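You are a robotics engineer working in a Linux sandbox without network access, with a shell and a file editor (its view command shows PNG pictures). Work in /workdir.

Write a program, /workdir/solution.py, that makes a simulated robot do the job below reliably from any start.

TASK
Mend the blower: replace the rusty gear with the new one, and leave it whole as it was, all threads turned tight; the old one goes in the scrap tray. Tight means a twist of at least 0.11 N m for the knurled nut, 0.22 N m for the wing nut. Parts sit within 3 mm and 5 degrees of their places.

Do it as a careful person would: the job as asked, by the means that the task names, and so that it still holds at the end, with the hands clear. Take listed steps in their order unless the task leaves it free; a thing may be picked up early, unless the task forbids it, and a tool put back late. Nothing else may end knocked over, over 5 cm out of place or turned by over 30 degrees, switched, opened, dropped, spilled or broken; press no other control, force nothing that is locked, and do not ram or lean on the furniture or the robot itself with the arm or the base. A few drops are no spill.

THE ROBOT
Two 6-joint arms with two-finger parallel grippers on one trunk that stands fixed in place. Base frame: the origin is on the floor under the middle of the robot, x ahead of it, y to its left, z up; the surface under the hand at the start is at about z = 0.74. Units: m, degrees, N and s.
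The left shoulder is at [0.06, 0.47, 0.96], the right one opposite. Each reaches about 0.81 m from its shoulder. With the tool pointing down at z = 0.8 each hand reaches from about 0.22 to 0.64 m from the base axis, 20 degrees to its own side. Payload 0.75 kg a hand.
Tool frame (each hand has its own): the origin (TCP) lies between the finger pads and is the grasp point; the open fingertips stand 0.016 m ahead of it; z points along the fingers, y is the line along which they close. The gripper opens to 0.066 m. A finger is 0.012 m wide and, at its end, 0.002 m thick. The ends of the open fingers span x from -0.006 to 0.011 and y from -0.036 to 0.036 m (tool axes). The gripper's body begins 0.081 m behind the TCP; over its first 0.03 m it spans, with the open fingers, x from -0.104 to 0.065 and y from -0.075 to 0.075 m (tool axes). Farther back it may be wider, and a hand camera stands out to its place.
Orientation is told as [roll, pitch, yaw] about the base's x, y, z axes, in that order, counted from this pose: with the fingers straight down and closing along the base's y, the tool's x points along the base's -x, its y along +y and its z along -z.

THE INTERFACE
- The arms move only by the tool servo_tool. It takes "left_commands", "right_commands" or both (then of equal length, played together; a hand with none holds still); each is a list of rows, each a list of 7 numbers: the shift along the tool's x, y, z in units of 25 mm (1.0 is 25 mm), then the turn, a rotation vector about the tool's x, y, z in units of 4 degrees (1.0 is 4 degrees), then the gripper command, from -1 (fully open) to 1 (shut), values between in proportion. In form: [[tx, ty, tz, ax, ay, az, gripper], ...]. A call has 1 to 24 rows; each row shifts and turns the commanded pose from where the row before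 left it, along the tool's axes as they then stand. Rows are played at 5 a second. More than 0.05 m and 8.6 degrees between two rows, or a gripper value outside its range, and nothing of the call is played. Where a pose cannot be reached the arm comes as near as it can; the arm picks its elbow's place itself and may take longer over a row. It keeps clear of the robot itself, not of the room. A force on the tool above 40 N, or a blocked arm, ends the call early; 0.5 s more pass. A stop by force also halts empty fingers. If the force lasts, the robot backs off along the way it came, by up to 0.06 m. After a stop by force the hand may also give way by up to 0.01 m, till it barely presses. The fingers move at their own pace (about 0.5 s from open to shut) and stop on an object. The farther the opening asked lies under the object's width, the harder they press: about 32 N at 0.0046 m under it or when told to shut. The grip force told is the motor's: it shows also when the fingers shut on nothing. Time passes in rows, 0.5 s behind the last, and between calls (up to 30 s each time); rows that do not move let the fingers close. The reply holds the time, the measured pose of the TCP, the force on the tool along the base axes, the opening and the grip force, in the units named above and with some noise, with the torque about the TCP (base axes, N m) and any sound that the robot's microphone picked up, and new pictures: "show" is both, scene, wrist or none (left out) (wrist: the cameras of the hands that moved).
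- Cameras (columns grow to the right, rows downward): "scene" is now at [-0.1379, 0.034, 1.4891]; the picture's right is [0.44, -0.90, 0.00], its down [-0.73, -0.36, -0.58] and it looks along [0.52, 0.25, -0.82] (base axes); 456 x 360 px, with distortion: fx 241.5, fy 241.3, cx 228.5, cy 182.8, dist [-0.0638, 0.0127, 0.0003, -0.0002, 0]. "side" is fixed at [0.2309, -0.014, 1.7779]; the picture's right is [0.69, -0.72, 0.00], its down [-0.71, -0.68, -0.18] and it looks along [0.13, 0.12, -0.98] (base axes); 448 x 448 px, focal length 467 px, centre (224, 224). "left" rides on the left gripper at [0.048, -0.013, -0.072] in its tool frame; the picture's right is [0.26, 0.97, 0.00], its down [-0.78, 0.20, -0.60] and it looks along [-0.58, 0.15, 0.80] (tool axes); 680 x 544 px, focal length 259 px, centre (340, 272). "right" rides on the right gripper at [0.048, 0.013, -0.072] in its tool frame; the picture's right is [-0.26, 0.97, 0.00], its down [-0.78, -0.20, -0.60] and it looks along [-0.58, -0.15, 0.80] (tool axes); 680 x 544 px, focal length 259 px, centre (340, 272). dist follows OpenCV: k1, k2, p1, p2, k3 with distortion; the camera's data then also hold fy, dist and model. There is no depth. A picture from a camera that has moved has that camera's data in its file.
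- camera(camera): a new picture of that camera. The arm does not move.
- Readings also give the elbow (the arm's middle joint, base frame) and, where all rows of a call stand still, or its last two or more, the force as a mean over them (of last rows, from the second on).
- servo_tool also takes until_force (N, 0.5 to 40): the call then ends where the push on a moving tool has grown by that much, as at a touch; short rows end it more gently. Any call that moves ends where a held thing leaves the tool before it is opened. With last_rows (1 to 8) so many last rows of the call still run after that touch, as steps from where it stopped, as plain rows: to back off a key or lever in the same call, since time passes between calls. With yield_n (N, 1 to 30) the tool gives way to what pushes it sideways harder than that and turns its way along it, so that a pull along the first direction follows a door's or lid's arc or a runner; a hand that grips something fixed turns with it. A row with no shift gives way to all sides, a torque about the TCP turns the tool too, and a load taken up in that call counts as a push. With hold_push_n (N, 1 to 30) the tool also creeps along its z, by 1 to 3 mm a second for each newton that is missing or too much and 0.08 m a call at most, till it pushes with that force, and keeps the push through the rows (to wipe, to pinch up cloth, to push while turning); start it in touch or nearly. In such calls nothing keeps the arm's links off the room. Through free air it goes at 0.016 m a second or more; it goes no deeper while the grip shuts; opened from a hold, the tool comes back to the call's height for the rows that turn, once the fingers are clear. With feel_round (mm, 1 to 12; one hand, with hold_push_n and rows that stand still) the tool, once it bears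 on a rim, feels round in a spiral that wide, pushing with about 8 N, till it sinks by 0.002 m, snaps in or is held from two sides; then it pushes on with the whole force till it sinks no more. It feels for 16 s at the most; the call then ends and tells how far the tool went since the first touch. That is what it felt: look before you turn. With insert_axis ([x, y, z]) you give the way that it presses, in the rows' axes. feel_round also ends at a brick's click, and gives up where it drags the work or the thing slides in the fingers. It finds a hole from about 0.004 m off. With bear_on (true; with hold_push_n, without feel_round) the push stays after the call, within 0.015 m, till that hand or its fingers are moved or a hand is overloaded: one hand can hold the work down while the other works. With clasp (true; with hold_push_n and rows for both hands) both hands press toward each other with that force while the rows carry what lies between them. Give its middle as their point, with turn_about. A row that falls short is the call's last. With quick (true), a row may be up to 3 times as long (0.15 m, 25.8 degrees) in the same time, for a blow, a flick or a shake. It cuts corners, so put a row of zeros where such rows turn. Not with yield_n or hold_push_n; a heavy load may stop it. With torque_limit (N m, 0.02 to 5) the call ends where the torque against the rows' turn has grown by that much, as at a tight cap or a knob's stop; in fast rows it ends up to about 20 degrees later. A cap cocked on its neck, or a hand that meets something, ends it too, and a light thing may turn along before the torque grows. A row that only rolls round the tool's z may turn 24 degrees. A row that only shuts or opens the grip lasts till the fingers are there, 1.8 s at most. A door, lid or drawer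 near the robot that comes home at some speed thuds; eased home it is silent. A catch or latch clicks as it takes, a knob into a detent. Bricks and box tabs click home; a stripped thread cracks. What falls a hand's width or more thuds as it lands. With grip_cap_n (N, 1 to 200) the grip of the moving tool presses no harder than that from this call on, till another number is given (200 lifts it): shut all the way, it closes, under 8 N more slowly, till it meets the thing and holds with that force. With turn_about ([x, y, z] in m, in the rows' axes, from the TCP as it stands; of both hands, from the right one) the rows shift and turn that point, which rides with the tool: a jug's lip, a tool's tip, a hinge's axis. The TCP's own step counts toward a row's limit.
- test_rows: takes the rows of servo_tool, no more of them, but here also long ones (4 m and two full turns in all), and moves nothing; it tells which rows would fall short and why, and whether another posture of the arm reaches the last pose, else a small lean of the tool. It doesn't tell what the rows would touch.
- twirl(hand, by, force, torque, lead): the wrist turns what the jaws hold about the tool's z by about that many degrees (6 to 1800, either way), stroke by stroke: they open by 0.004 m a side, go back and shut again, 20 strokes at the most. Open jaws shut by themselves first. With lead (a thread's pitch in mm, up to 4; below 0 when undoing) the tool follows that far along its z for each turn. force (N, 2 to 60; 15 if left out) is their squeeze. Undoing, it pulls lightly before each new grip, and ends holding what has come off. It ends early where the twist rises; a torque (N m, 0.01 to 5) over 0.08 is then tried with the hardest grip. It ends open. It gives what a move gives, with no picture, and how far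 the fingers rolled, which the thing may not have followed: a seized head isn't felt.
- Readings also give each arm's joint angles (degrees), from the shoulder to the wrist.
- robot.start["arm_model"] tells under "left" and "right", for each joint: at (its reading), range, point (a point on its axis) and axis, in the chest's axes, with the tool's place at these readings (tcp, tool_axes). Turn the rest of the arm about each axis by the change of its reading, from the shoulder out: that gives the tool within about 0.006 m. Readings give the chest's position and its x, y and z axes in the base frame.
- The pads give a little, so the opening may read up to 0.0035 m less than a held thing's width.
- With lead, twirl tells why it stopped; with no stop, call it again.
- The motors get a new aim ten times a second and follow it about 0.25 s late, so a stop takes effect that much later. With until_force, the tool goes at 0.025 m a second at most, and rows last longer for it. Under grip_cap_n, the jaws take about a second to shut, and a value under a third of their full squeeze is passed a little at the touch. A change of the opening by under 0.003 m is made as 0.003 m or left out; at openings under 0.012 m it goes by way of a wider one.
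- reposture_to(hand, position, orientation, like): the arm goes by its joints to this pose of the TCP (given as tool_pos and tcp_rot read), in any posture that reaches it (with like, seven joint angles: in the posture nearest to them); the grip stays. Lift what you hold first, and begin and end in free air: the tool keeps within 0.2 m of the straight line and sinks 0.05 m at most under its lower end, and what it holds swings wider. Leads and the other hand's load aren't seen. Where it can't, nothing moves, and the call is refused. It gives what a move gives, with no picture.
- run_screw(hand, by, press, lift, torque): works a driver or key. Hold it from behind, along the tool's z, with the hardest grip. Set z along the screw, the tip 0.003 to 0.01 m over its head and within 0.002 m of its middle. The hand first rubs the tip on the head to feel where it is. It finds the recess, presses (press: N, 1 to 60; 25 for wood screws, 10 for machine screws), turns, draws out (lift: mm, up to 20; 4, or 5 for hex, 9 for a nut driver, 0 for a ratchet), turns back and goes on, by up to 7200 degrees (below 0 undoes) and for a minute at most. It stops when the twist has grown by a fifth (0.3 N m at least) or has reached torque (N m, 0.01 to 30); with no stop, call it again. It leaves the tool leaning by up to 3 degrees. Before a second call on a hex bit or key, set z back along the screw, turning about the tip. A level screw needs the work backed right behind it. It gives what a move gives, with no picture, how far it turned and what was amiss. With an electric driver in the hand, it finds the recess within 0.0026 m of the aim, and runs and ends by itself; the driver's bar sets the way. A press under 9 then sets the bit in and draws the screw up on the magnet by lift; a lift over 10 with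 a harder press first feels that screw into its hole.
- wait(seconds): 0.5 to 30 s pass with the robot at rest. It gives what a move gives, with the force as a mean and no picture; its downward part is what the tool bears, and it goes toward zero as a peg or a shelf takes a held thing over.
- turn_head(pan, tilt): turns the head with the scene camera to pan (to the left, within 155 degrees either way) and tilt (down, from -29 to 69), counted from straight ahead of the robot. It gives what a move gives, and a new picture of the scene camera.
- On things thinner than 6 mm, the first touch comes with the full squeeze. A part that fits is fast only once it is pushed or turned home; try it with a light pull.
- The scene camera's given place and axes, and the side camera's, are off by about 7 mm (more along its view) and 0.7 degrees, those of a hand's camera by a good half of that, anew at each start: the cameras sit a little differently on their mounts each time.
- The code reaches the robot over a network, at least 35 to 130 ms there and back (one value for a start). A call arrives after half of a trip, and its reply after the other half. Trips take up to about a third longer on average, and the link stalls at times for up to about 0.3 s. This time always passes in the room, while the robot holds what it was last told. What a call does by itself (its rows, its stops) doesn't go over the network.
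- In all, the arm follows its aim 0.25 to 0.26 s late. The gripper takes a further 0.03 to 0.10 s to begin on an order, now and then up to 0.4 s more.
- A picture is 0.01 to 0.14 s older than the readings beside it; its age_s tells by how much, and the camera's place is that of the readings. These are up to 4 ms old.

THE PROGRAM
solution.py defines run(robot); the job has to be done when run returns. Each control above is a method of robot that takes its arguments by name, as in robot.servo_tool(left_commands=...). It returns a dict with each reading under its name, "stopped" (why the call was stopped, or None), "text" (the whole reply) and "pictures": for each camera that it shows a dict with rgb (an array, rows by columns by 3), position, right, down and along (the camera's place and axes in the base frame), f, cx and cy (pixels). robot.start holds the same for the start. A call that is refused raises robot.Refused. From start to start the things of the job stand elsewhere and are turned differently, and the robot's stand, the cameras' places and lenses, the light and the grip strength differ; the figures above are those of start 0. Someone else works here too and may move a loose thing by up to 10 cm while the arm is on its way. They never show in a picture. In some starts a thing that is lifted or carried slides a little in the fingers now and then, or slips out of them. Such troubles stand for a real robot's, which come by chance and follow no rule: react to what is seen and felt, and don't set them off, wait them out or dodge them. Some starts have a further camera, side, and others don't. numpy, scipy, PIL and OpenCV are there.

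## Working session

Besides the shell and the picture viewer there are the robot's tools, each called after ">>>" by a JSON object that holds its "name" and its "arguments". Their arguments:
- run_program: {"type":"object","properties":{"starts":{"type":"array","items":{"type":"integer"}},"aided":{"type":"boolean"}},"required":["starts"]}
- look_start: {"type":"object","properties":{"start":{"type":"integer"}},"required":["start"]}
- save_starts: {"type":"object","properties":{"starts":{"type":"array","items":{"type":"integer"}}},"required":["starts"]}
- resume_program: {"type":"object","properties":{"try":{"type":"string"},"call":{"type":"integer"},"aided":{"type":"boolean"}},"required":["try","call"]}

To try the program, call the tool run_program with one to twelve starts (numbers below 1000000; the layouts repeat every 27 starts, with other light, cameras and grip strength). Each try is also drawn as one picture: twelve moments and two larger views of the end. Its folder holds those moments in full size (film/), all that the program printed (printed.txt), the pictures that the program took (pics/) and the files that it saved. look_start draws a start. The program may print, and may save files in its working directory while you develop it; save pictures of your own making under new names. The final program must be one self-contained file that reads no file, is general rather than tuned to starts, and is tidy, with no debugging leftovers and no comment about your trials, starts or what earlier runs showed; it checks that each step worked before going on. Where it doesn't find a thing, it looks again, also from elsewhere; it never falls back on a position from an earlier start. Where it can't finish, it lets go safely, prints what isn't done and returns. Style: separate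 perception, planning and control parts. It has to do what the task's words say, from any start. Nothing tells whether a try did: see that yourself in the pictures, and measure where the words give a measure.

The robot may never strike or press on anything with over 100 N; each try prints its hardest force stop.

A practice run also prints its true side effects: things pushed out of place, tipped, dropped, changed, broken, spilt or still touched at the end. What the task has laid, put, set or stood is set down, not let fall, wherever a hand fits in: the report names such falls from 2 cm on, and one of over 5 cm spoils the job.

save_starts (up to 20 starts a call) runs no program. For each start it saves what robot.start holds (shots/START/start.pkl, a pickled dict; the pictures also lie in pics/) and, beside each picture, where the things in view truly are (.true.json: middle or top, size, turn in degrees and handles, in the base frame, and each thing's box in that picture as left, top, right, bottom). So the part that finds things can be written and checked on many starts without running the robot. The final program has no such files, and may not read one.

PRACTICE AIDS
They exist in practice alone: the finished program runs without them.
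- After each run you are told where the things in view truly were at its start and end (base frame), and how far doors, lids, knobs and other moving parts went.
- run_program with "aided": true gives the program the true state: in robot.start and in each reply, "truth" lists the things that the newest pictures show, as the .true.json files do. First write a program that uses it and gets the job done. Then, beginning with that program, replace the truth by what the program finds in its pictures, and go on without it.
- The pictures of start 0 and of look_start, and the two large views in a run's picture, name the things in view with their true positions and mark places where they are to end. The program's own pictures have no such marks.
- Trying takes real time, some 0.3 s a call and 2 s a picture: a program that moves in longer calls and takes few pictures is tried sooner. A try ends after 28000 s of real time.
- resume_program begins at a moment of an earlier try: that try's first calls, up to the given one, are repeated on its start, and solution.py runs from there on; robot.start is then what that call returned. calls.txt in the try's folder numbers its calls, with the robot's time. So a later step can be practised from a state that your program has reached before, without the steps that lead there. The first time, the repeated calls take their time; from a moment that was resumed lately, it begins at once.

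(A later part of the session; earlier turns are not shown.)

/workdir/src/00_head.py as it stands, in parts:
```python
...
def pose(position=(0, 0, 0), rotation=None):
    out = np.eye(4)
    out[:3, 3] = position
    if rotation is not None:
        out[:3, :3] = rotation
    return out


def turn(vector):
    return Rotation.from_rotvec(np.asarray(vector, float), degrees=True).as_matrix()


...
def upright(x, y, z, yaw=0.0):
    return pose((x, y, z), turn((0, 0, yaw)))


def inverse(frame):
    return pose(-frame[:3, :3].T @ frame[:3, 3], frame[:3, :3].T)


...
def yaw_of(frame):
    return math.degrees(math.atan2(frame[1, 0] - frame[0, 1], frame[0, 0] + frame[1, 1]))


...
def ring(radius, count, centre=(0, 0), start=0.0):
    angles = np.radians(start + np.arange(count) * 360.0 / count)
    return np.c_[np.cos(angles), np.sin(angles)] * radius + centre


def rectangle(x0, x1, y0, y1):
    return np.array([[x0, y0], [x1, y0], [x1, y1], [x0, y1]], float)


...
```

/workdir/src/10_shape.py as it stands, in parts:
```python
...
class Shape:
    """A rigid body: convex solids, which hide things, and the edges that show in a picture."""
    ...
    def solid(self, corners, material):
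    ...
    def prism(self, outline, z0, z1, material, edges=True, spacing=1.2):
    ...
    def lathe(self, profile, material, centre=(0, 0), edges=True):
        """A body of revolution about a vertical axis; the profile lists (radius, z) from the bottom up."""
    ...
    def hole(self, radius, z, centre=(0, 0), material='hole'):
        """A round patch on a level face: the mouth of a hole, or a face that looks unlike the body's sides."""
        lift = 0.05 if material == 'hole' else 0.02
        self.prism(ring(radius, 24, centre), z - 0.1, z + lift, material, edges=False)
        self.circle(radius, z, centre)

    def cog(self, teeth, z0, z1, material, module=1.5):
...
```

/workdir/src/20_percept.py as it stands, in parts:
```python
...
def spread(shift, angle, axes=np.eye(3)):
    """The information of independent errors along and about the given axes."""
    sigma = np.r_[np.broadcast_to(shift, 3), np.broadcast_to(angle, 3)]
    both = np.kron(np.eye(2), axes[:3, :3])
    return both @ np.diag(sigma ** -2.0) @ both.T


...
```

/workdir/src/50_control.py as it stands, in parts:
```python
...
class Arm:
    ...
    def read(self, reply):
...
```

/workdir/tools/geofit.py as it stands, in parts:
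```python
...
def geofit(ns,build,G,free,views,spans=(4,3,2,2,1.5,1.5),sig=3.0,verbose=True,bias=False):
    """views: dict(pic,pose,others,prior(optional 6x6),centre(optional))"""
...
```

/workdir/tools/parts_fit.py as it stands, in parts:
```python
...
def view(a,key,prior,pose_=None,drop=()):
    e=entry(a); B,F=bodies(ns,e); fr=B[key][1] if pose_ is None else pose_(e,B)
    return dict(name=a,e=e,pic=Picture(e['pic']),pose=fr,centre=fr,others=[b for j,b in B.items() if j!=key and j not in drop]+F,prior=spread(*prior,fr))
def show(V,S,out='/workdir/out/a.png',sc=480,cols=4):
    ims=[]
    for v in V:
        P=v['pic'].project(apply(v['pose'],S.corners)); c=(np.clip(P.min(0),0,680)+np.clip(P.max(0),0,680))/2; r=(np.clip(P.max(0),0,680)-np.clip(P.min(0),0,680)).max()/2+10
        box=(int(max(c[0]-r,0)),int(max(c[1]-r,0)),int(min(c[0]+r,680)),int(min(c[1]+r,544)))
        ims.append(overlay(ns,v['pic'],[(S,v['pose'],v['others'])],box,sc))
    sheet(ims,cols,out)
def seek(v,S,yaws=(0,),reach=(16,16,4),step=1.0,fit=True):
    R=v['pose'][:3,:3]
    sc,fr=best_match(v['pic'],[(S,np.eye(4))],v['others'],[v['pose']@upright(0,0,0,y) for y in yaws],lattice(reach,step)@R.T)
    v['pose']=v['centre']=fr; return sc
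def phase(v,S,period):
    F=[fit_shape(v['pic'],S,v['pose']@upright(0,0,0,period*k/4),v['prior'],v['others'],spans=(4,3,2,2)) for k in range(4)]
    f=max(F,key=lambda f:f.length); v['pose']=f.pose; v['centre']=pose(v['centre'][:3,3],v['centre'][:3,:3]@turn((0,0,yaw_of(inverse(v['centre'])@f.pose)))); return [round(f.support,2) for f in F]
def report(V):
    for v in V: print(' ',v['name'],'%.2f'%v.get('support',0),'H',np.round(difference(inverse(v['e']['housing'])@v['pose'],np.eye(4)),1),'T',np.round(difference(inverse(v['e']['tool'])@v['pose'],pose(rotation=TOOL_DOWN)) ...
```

View /workdir/out/a.png

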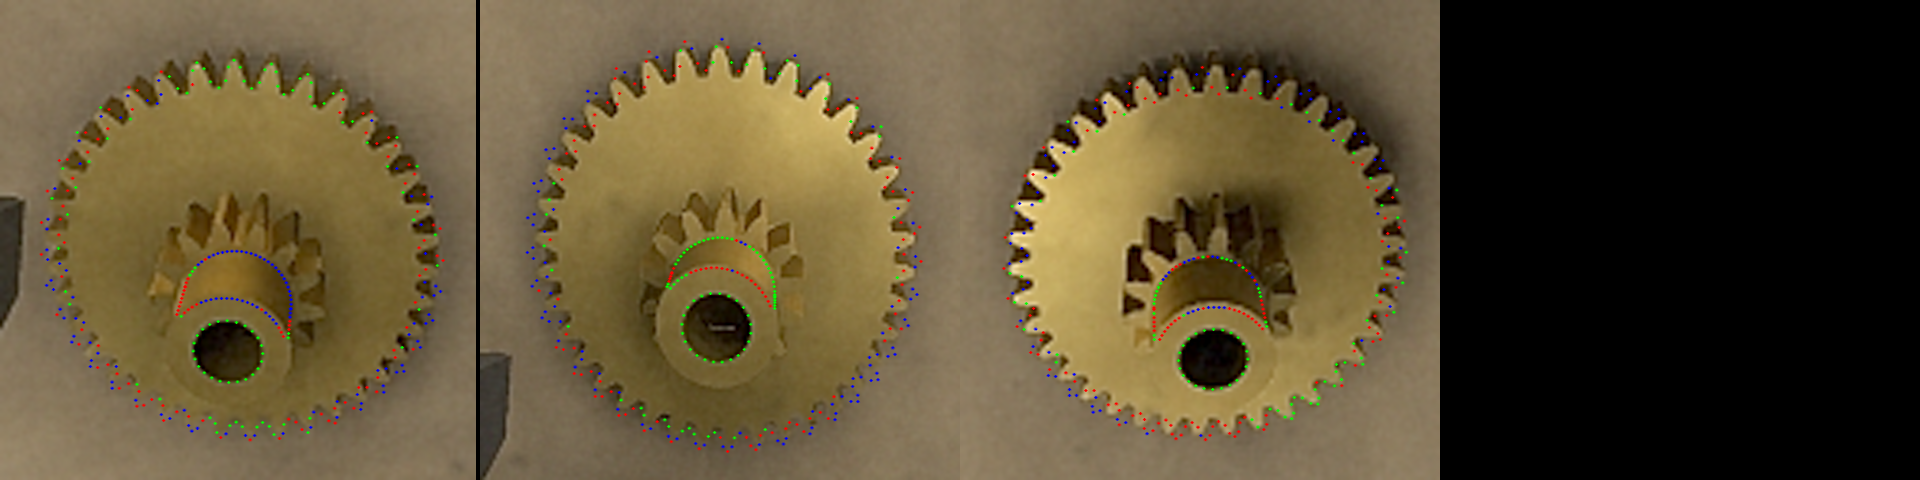

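```bash
cd /workdir; cat > /tmp/g.py <<'EOF'
exec(open('/workdir/tools/parts_fit.py').read())
def gear(G,material='brass'):
    s=Shape(); s.cog(36,0,G['h'],material,G['m'])
    s.lathe([(11.5,G['h']),(11.5,G['p'])],'unknown',edges=False)
    s.lathe([(G['r'],G['p']),(G['r'],G['top'])],material); s.hole(G['b'],G['top']); return s
G=dict(h=8,m=1.5,p=18,r=8,top=33,b=4.5); S=gear(G)
V=[view('031:%d'%i,'old',((5,5,3),(.4,.4,5)),lambda e,B: e['housing']@upright(-187,120,-1,90)) for i in (33,34,35)]
for v in V: print(seek(v,S,reach=(10,10,4)),phase(v,S,10))
G1=geofit(ns,gear,G,['r','top','b'],V,verbose=False); report(V)
S2=gear(G,'rust')
W=[view('031:%d'%i,'old',((.7,.7,.3),(.4,.4,5)),drop=('wheel','bridge')) for i in (16,17,18,19,20)]+[view('031:22','old',((2,1,2),(4,4,5)))]
for v in W: print(phase(v,S2,10))
G2=geofit(ns,lambda g:gear(g,'rust'),G,['r','top','b','h'],W,verbose=False); report(W)
show(V+W,gear(G2,'brass'))
def wheel(G):
    s=Shape(); s.cog(40,0,G['h'],'iron',G['m']); s.lathe([(G['r'],G['h']),(G['r'],G['p'])],'iron')
    s.prism(rectangle(-G['s'],G['s'],-G['s'],G['s']),G['p'],G['top'],'steel'); s.hole(G['b'],G['top']); return s
G=dict(h=8,m=1.5,p=56,r=12,top=68,b=5.6,s=8); S=wheel(G)
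V=[view('031:%d'%i,'wheel',((.7,.7,.3),(.4,.4,5)),drop=('bridge',)) for i in (6,7,8,9,10)]+[view('031:%d'%i,'wheel',((2,1,2),(2,2,5))) for i in (12,13)]+[view('031:%d'%i,'wheel',((5,5,3),(.5,.5,5))) for i in (14,15)]
for v in V[-2:]: seek(v,S,reach=(8,8,4))
for v in V: print(phase(v,S,9))
G2=geofit(ns,wheel,G,['r','top','b','h','p','s'],V,verbose=False); report(V)
show(V,wheel(G2),'/workdir/out/b.png')
EOF
python /tmp/g.py 2>&1 | sed 's/np.float64//g'
```

```text
0.7815801995667749 [(0.8), (0.8), (0.3), (0.8)]
0.7968078634244102 [(0.85), (0.85), (0.85), (0.85)]
0.7270322638124744 [(0.63), (0.63), (0.63), (0.64)]
r=7.83(0.35), top=32.95(0.44), b=4.29(0.09)
  031:33 0.80 H [-188.8  118.6    1.5   -0.    -0.    91.3] T [-13.2 -11.4  67.5   0.2  -0.2 -34.4]
  031:34 0.87 H [-189.3  118.8    2.4   -0.    -0.1  101.4] T [ 10.8 -12.4  66.8   0.5  -0.1  45.2]
  031:35 0.63 H [-188.5  118.3    2.2    0.    -0.1   91.1] T [ -11.5   11.1   67.7   -0.1   -0.2 -124.4]
[(0.73), (0.72), (0.34), (0.73)]
[(0.6), (0.6), (0.2), (0.59)]
[(0.56), (0.56), (0.14), (0.55)]
[(0.63), (0.64), (0.17), (0.65)]
[(0.65), (0.64), (0.23), (0.64)]
[(0.36), (0.24), (0.29), (0.29)]
r=7.73(0.33), top=32.89(0.95), b=4.33(0.12), h=8.23(0.64)
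  031:16 0.75 H [ 0.6  0.  52.  -0.   0.  10. ] T [-23.4 -19.5 113.3  -0.1  -0.1  36.6]
  031:17 0.60 H [ 0.5  0.  52.  -0.   0.  -0. ] T [-11.1  16.2 112.2   0.   -0.1 116.5]
  031:18 0.57 H [ 0.5 -0.  52.  -0.   0.  -0.1] T [ -0.6   1.9 109.4  -0.2  -0.2 -22.9]
  031:19 0.65 H [ 0.5  0.  52.  -0.  -0.  10. ] T [  2.5  -2.1 110.1   0.5  -0.2 166.4]
  031:20 0.64 H [ 0.6  0.1 52.  -0.   0.  -0. ] T [-1.1  1.7 69.5 -0.  -0.1 -0.4]
  031:22 0.57 H [ 1.2  0.6 97.9  0.1 -4.4  0.7] T [-1.6 -0.  35.7  0.  -4.3 -0.9]
[(0.8), (0.81), (0.8), (0.77)]
[(0.72), (0.73), (0.58), (0.6)]
[(0.87), (0.85), (0.88), (0.83)]
[(0.75), (0.74), (0.62), (0.63)]
[(0.75), (0.75), (0.76), (0.7)]
[(0.59), (0.62), (0.41), (0.43)]
[(0.66), (0.66), (0.45), (0.45)]
[(0.55), (0.53), (0.5), (0.45)]
[(0.57), (0.53), (0.51), (0.43)]
r=12.01(0.10), top=67.34(0.51), b=4.88(0.10), h=8.42(0.45), p=55.83(0.56), s=7.75(0.07)
  031:6 0.85 H [-40.   -0.1  62.   -0.    0.1   0.6] T [  4.5   6.8 112.6  -0.2  -0.1  46.4]
  031:7 0.79 H [-40.   -0.1  62.   -0.    0.    0.6] T [-29.5  52.5 112.7  -0.2  -0.1 115.4]
  031:8 0.92 H [-40.2  -0.2  62.   -0.1   0.5   0.7] T [ 37.  -13.3 110.3   0.1   0.2 -23.6]
  031:9 0.80 H [-40.1   0.   62.   -0.   -0.    0.6] T [-38.6   0.6 112.2   0.5  -0.1 175.6]
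  031:10 0.82 H [-40.1  -0.1  62.   -0.1   0.    0.7] T [ -1.2   1.  100.7   0.    0.2  -1.1]
  031:12 0.76 H [-39.4   0.6 146.7   0.2  -0.2   0.8] T [-0.  -0.1 66.   0.3  0.4 -0.8]
  031:13 0.76 H [-552.   -36.7    8.2   -0.7    0.4   77.4] T [ 0.1 -0.3 65.6  0.4  0.4 -0.8]
  031:14 0.65 H [-551.5  -39.6    0.1   -0.8    0.6   77.7] T [  1.    0.  101.3  -0.1  -0.1  -1.4]
  031:15 0.69 H [-551.7  -40.5    1.6   -0.8    0.3   79.3] T [ 4.7  8.8 88.7  0.1  0.5 67.3]
```

View /workdir/out/b.png

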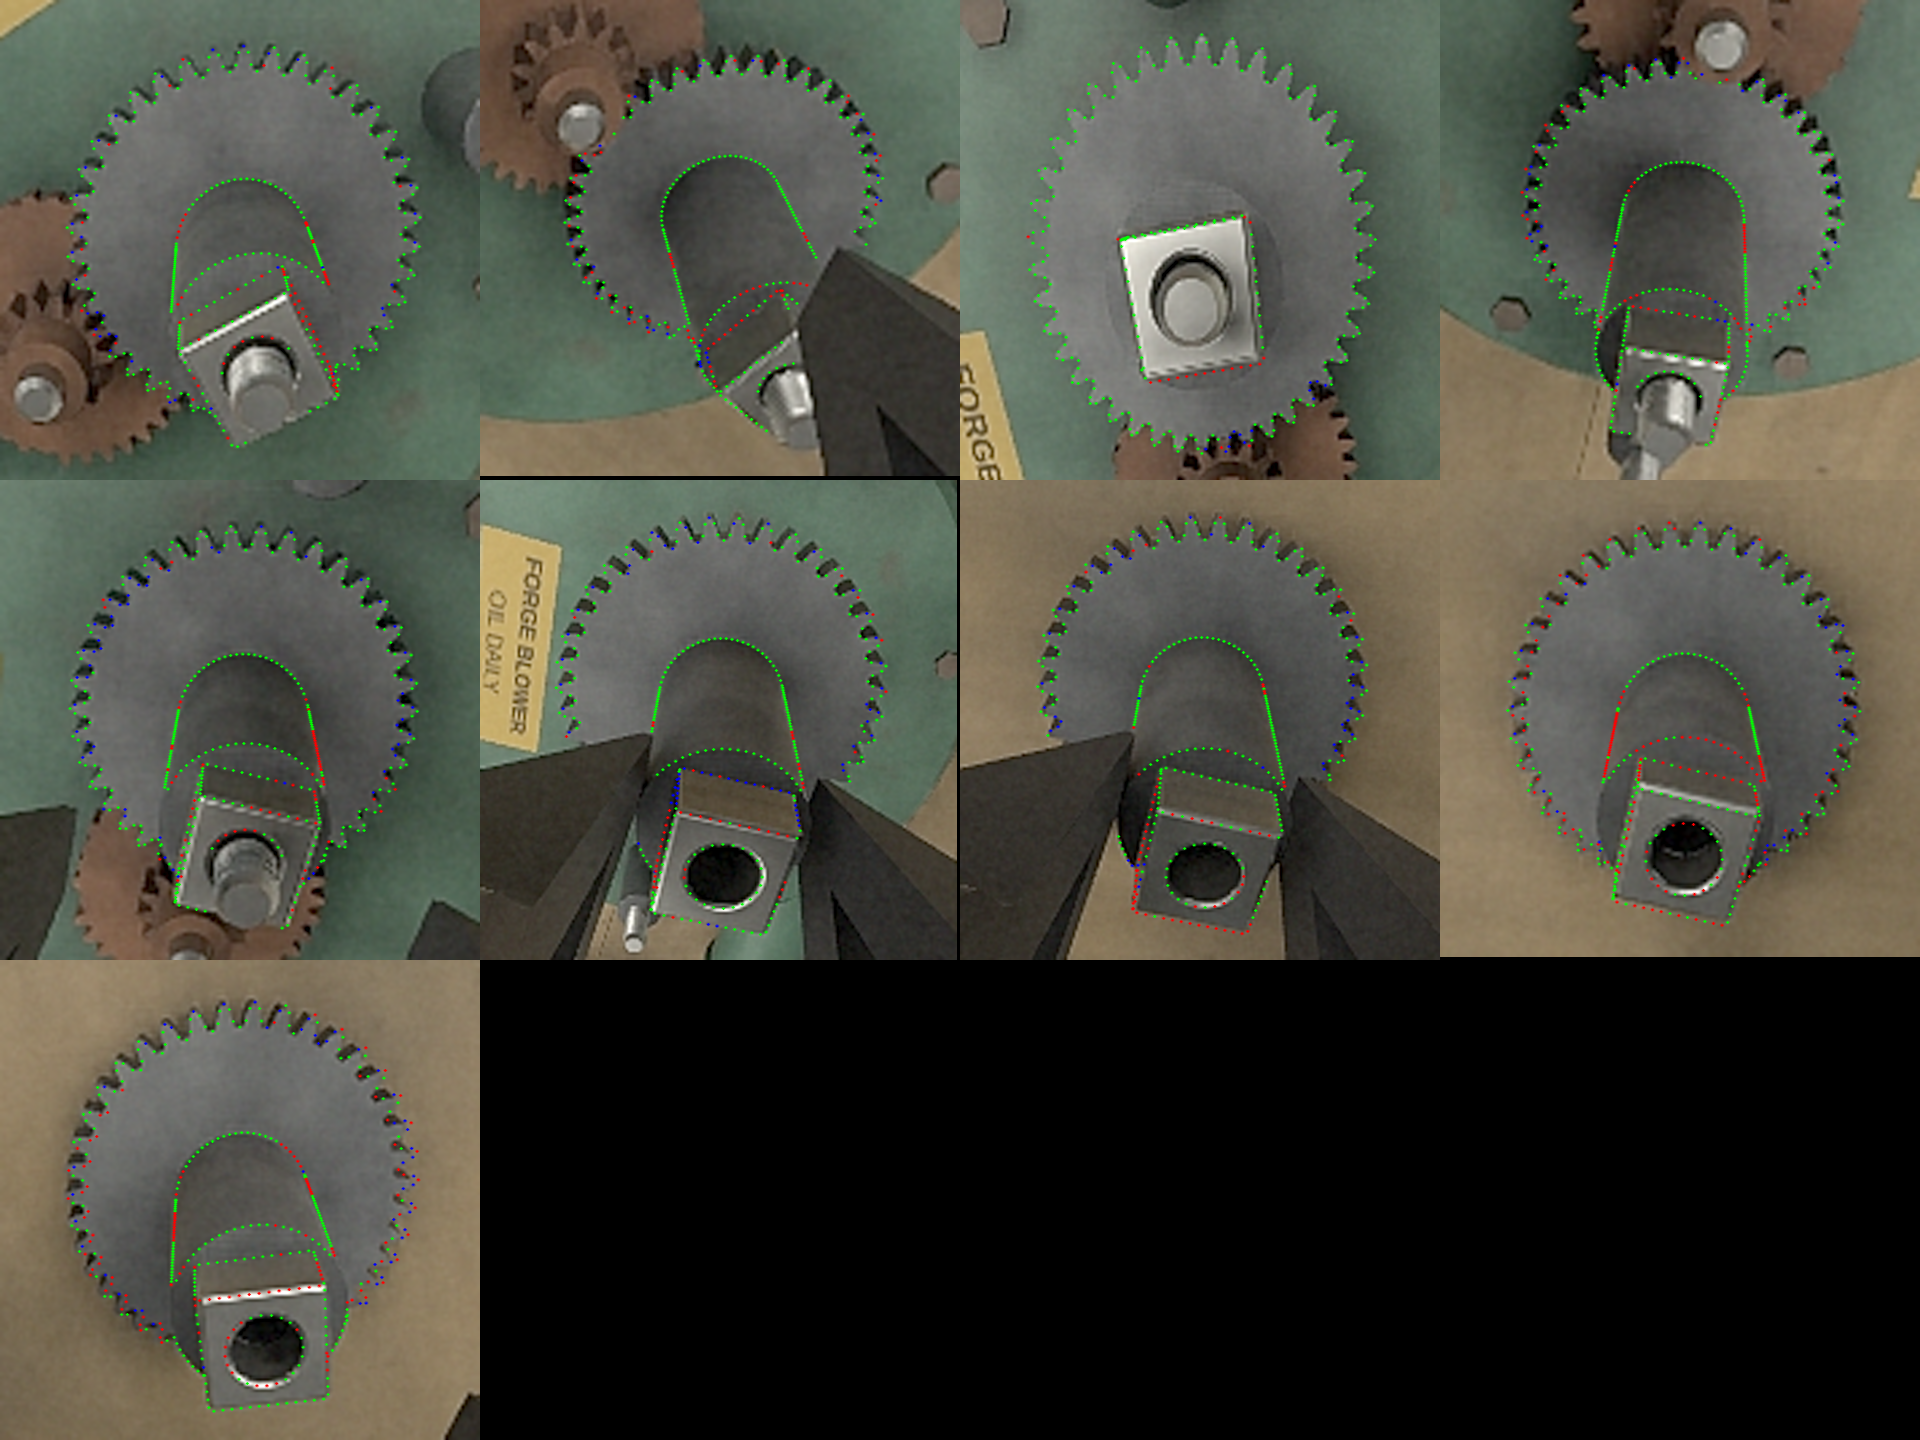

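```bash
cd /workdir; cat > /tmp/g.py <<'EOF'
exec(open('/workdir/tools/parts_fit.py').read())
def house(G):
    shape=Shape()
    shape.lathe([(97, 0), (101, 4), (101, 22), (106, 22), (106, 28), (101, 28), (101, 46), (97, 50)], 'green')
    for centre in ring(88, 8, start=22): shape.prism(ring(4.6, 6, centre, 30), 50, 53, 'bolt')
    shape.prism(rectangle(-35, 35, -72, -48), 50, 50.3, 'label')
    shape.solid([(x, 60 + y, 26 + z) for x in (40, 146) for y, z in ring(25, 12)], 'green')
    for x,y,k in ((G['x0'],G['y0'],'s'),(G['x1'],G['y1'],'s')):
        shape.lathe([(G['pr'], 50), (G['pr'], G['ph'])], 'iron', (x, y))
        shape.lathe([(4, G['ph']), (4, G['sh']-1),(G['c'],G['sh'])], 'steel', (x, y))
    for x,y,r,c,t in ((G['xp'],G['yp'],G['cr'],G['ch'],G['tp']),(G['xg'],G['yg'],G['cr'],G['cg'],G['tg'])):
        shape.lathe([(r,50),(r,c)],'iron',(x,y)); shape.lathe([(4,c),(4,t-12)],'mirror',(x,y),False); shape.lathe([(4,t-12),(4,t-1),(G['c'],t)],'steel',(x,y))
    x,y,t=G['xf'],G['yf'],G['tf']
    shape.lathe([(13.5,50),(13.5,60)],'unknown',(x,y),False); shape.lathe([(4,60),(4,t-12)],'mirror',(x,y),False); shape.lathe([(4,t-12),(4,t-1),(G['c'],t)],'steel',(x,y))
    return shape
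G=dict(x0=-86,x1=70,y0=0,y1=0,pr=8,ph=86,sh=104,c=3,xp=-40,yp=0,cr=8,ch=62,tp=141,xg=0.5,yg=0,cg=52,tg=93,xf=39.5,yf=0,tf=93)
V=[view('031:%d'%i,'housing',(1,.3)) for i in (26,27,28,29,30,31,32,35)]
for v in V: v['others']=v['others'][-2:]
V[-1]['prior']=spread(4,1)
G2=geofit(ns,house,G,list(G),V,spans=(6,4,3,2,2,1.5),verbose=False); print([round(v['support'],2) for v in V])
S=house(G2); S.corners=np.array([(x,y,z) for x in (-95,80) for y in (-10,10) for z in (50,140)]); show(V,S,sc=640,cols=3)
EOF
python /tmp/g.py 2>&1 | sed 's/np.float64//g'
```

```text
x0=-85.97(0.15), x1=70.00(0.12), y0=-0.05(0.16), y1=0.16(0.14), pr=7.84(0.07), ph=85.99(0.25), sh=103.88(0.26), c=2.94(0.12), xp=-39.91(0.12), yp=-0.10(0.14), cr=8.53(0.07), ch=62.08(0.55), tp=140.24(0.21), xg=0.63(0.11), yg=0.18(0.13), cg=50.75(0.41), tg=92.63(0.34), xf=39.50(0.38), yf=0.13(0.36), tf=92.78(0.58)
[(0.89), (0.88), (0.91), (0.85), (0.84), (0.88), (0.88), (0.53)]
```

View /workdir/out/a.png

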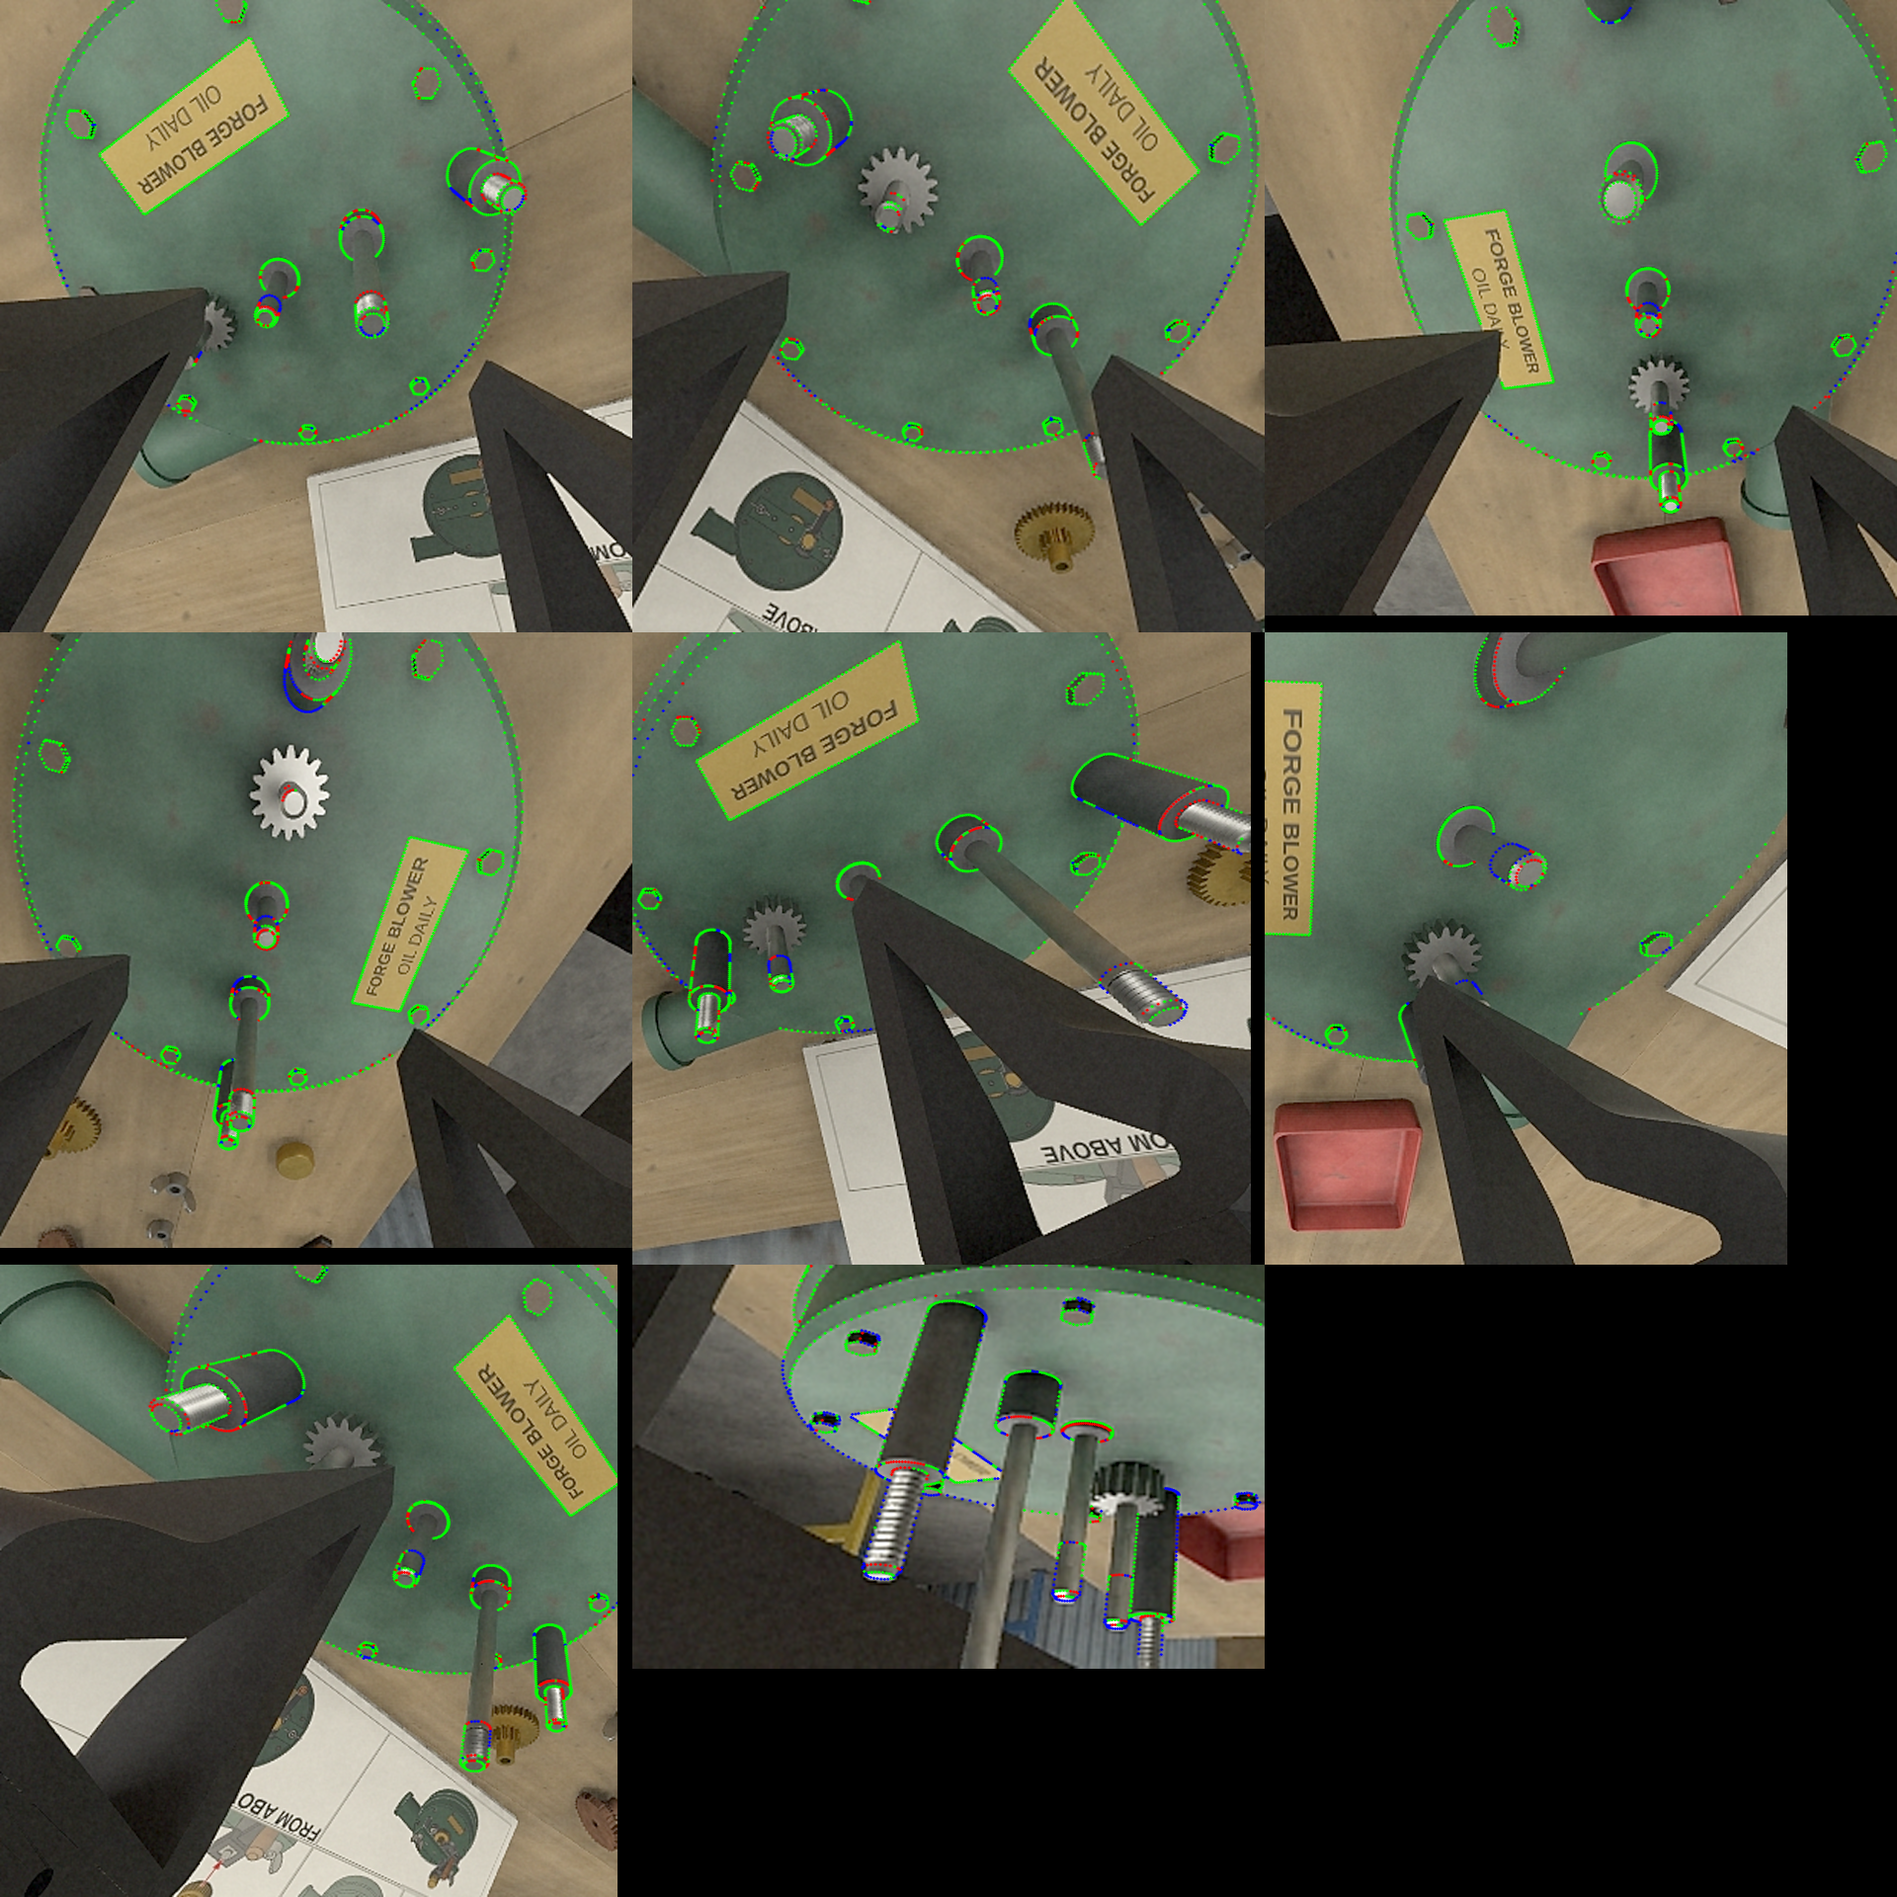

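```bash
cd /workdir; cat > /tmp/g.py <<'EOF'
exec(open('/workdir/tools/parts_fit.py').read())
def bridge(G):
    s=Shape(); s.prism(rectangle(G['a'],G['b'],-G['w'],G['w']),0,G['h'],'green')
    s.hole(G['R'],G['h'],(-32,0))
    for x in (8.5,47.5): s.hole(G['r'],G['h'],(x,0))
    for x in (-78,78): s.hole(G['rs'],G['h'],(x,0))
    return s
G=dict(a=-92,b=92,w=19,h=8,R=12.6,r=4.5,rs=4.5); S=bridge(G)
V=[view('030:%d'%i,'bridge',((.5,.5,.2),(.2,.2,.4))) for i in (11,13,14,16)]+[view('031:%d'%i,'bridge',(2,2)) for i in (2,3)]+[view('031:%d'%i,'bridge',((5,5,3),(.5,.5,5))) for i in (4,5)]
for v in V[-2:]: seek(v,S,(-2,0,2),(8,8,4))
G2=geofit(ns,bridge,G,['a','b','w','R','r','rs'],V,spans=(8,6,4,3,2,2,1.5),verbose=False); report(V); show(V,bridge(G2),'/workdir/out/b.png')
def crank(G):
    s=Shape(); w,q,h=G['w'],G['q'],G['h']
    s.prism(rectangle(-w,w,-w,w),0,h,'iron'); s.prism(rectangle(-q,q,-q,q),h-.1,h+.05,'hole')
    s.prism(rectangle(w,G['L'],-G['aw'],G['aw']),0,G['ah'],'iron')
    s.lathe([(G['r0'],G['ah']),(G['r1'],G['z1']),(G['r2'],G['z2']),(G['r3'],G['z3'])],'handle',(G['x'],0)); return s
G=dict(w=16,q=9,h=12,L=86,aw=8,ah=10,r0=7,r1=11,z1=38,r2=9.5,z2=55,r3=6,z3=58,x=78); S=crank(G)
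V=[view('011:%d'%i,'crank',((.5,.5,.5),(1,1,2))) for i in (3,4)]+[view('015:%d'%i,'crank',(3,6)) for i in (5,6)]+[view('015:%d'%i,'crank',((5,5,3),(.5,.5,5))) for i in (7,8)]
for v in V[2:4]: v['pose']=v['centre']=v['pose']@pose((0,0,0))@pose(rotation=turn((0,6,0)))
for v in V[-2:]:
    v['pose']=v['centre']=v['e']['housing']@upright(*(inverse(v['e']['housing'])@v['pose'])[:2,3],0,yaw_of(inverse(v['e']['housing'])@v['pose']))
for v in V[2:]: print(seek(v,S,(-2,0,2),(8,8,6)))
G2=geofit(ns,crank,G,list(G),V,spans=(8,6,6,4,4,3,2,2,1.5),verbose=False); report(V); show(V,crank(G2),sc=640,cols=3)
EOF
python /tmp/g.py 2>&1 | sed 's/np.float64//g'
```

```text
a=-91.77(0.20), b=91.99(0.21), w=18.96(0.05), R=12.56(0.05), r=4.58(0.05), rs=4.54(0.10)
  030:11 0.83 H [-8.  0. 86.  0. -0. -0.] T [-43.6 -43.3  91.7   0.    0.   46.5]
  030:13 0.68 H [-8. -0. 86.  0. -0.  0.] T [-56.1  24.   92.2   0.1   0.  -22.7]
  030:14 0.96 H [-7.9  0.  86.   0.   0.  -0.1] T [44.7 48.4 87.2  0.2  2.4 46.7]
  030:16 0.97 H [-7.9 -0.1 86.   0.   0.  -0. ] T [ 62.7 -27.7  90.1   1.8   2.  -23. ]
  031:2 0.85 H [ -7.6   0.5 148.7   0.9  -0.4   0.5] T [-0.2 -0.  16.1 -0.4  0.3 -0.4]
  031:3 0.96 H [-440.1   23.6    8.    -0.7    0.9   86.9] T [-0.1 -0.  16.2  0.1  0.3 -0.4]
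  031:4 0.60 H [-436.7   31.6    1.4   -0.5    0.2   87.2] T [-10.4   2.   54.2   0.1  -0.6  -0.7]
  031:5 1.00 H [-437.4   23.4    1.8   -0.    -0.1   87.5] T [ 4.2 12.  44.8  0.1  0.1 68.9]
0.6248895704281472
0.6588854951332426
0.695786489764717
0.6996151140707801
w=16.11(0.13), q=9.41(0.09), h=10.57(0.89), L=86.30(2.49), aw=7.89(0.06), ah=6.65(0.80), r0=7.00(3.00), r1=11.54(0.17), z1=36.29(1.20), r2=10.45(0.13), z2=53.88(0.64), r3=5.88(0.19), z3=57.96(0.65), x=78.65(0.39)
  011:3 0.72 H [-40.   -0.4 117.1   0.9   0.9 -90.1] T [ 30.2  31.2 103.   -1.2   0.7 107.7]
  011:4 0.87 H [-39.9   0.5 117.    0.8  -0.5 -90.2] T [  2.7  -0.4  92.3  -0.4  -1.  147.2]
  015:5 0.42 H [-44.8  -2.5 150.8   3.9   4.9 -88.4] T [32.8 -0.2  5.1 -0.9  6.  -0.3]
  015:6 0.71 H [-372.9  -61.1   19.5    3.5    4.8  -32.3] T [32.2 -0.1  5.5 -1.2  5.7 -0.3]
  015:7 0.92 H [-373.   -61.4    0.9    0.2   -0.1  -33.4] T [34.7 -6.5 61.8  2.4 -0.1  2.9]
  015:8 0.49 H [-372.2  -56.1   -3.8   -0.    -0.   -33.3] T [18.  26.2 62.6  1.3  0.7 70.4]
```

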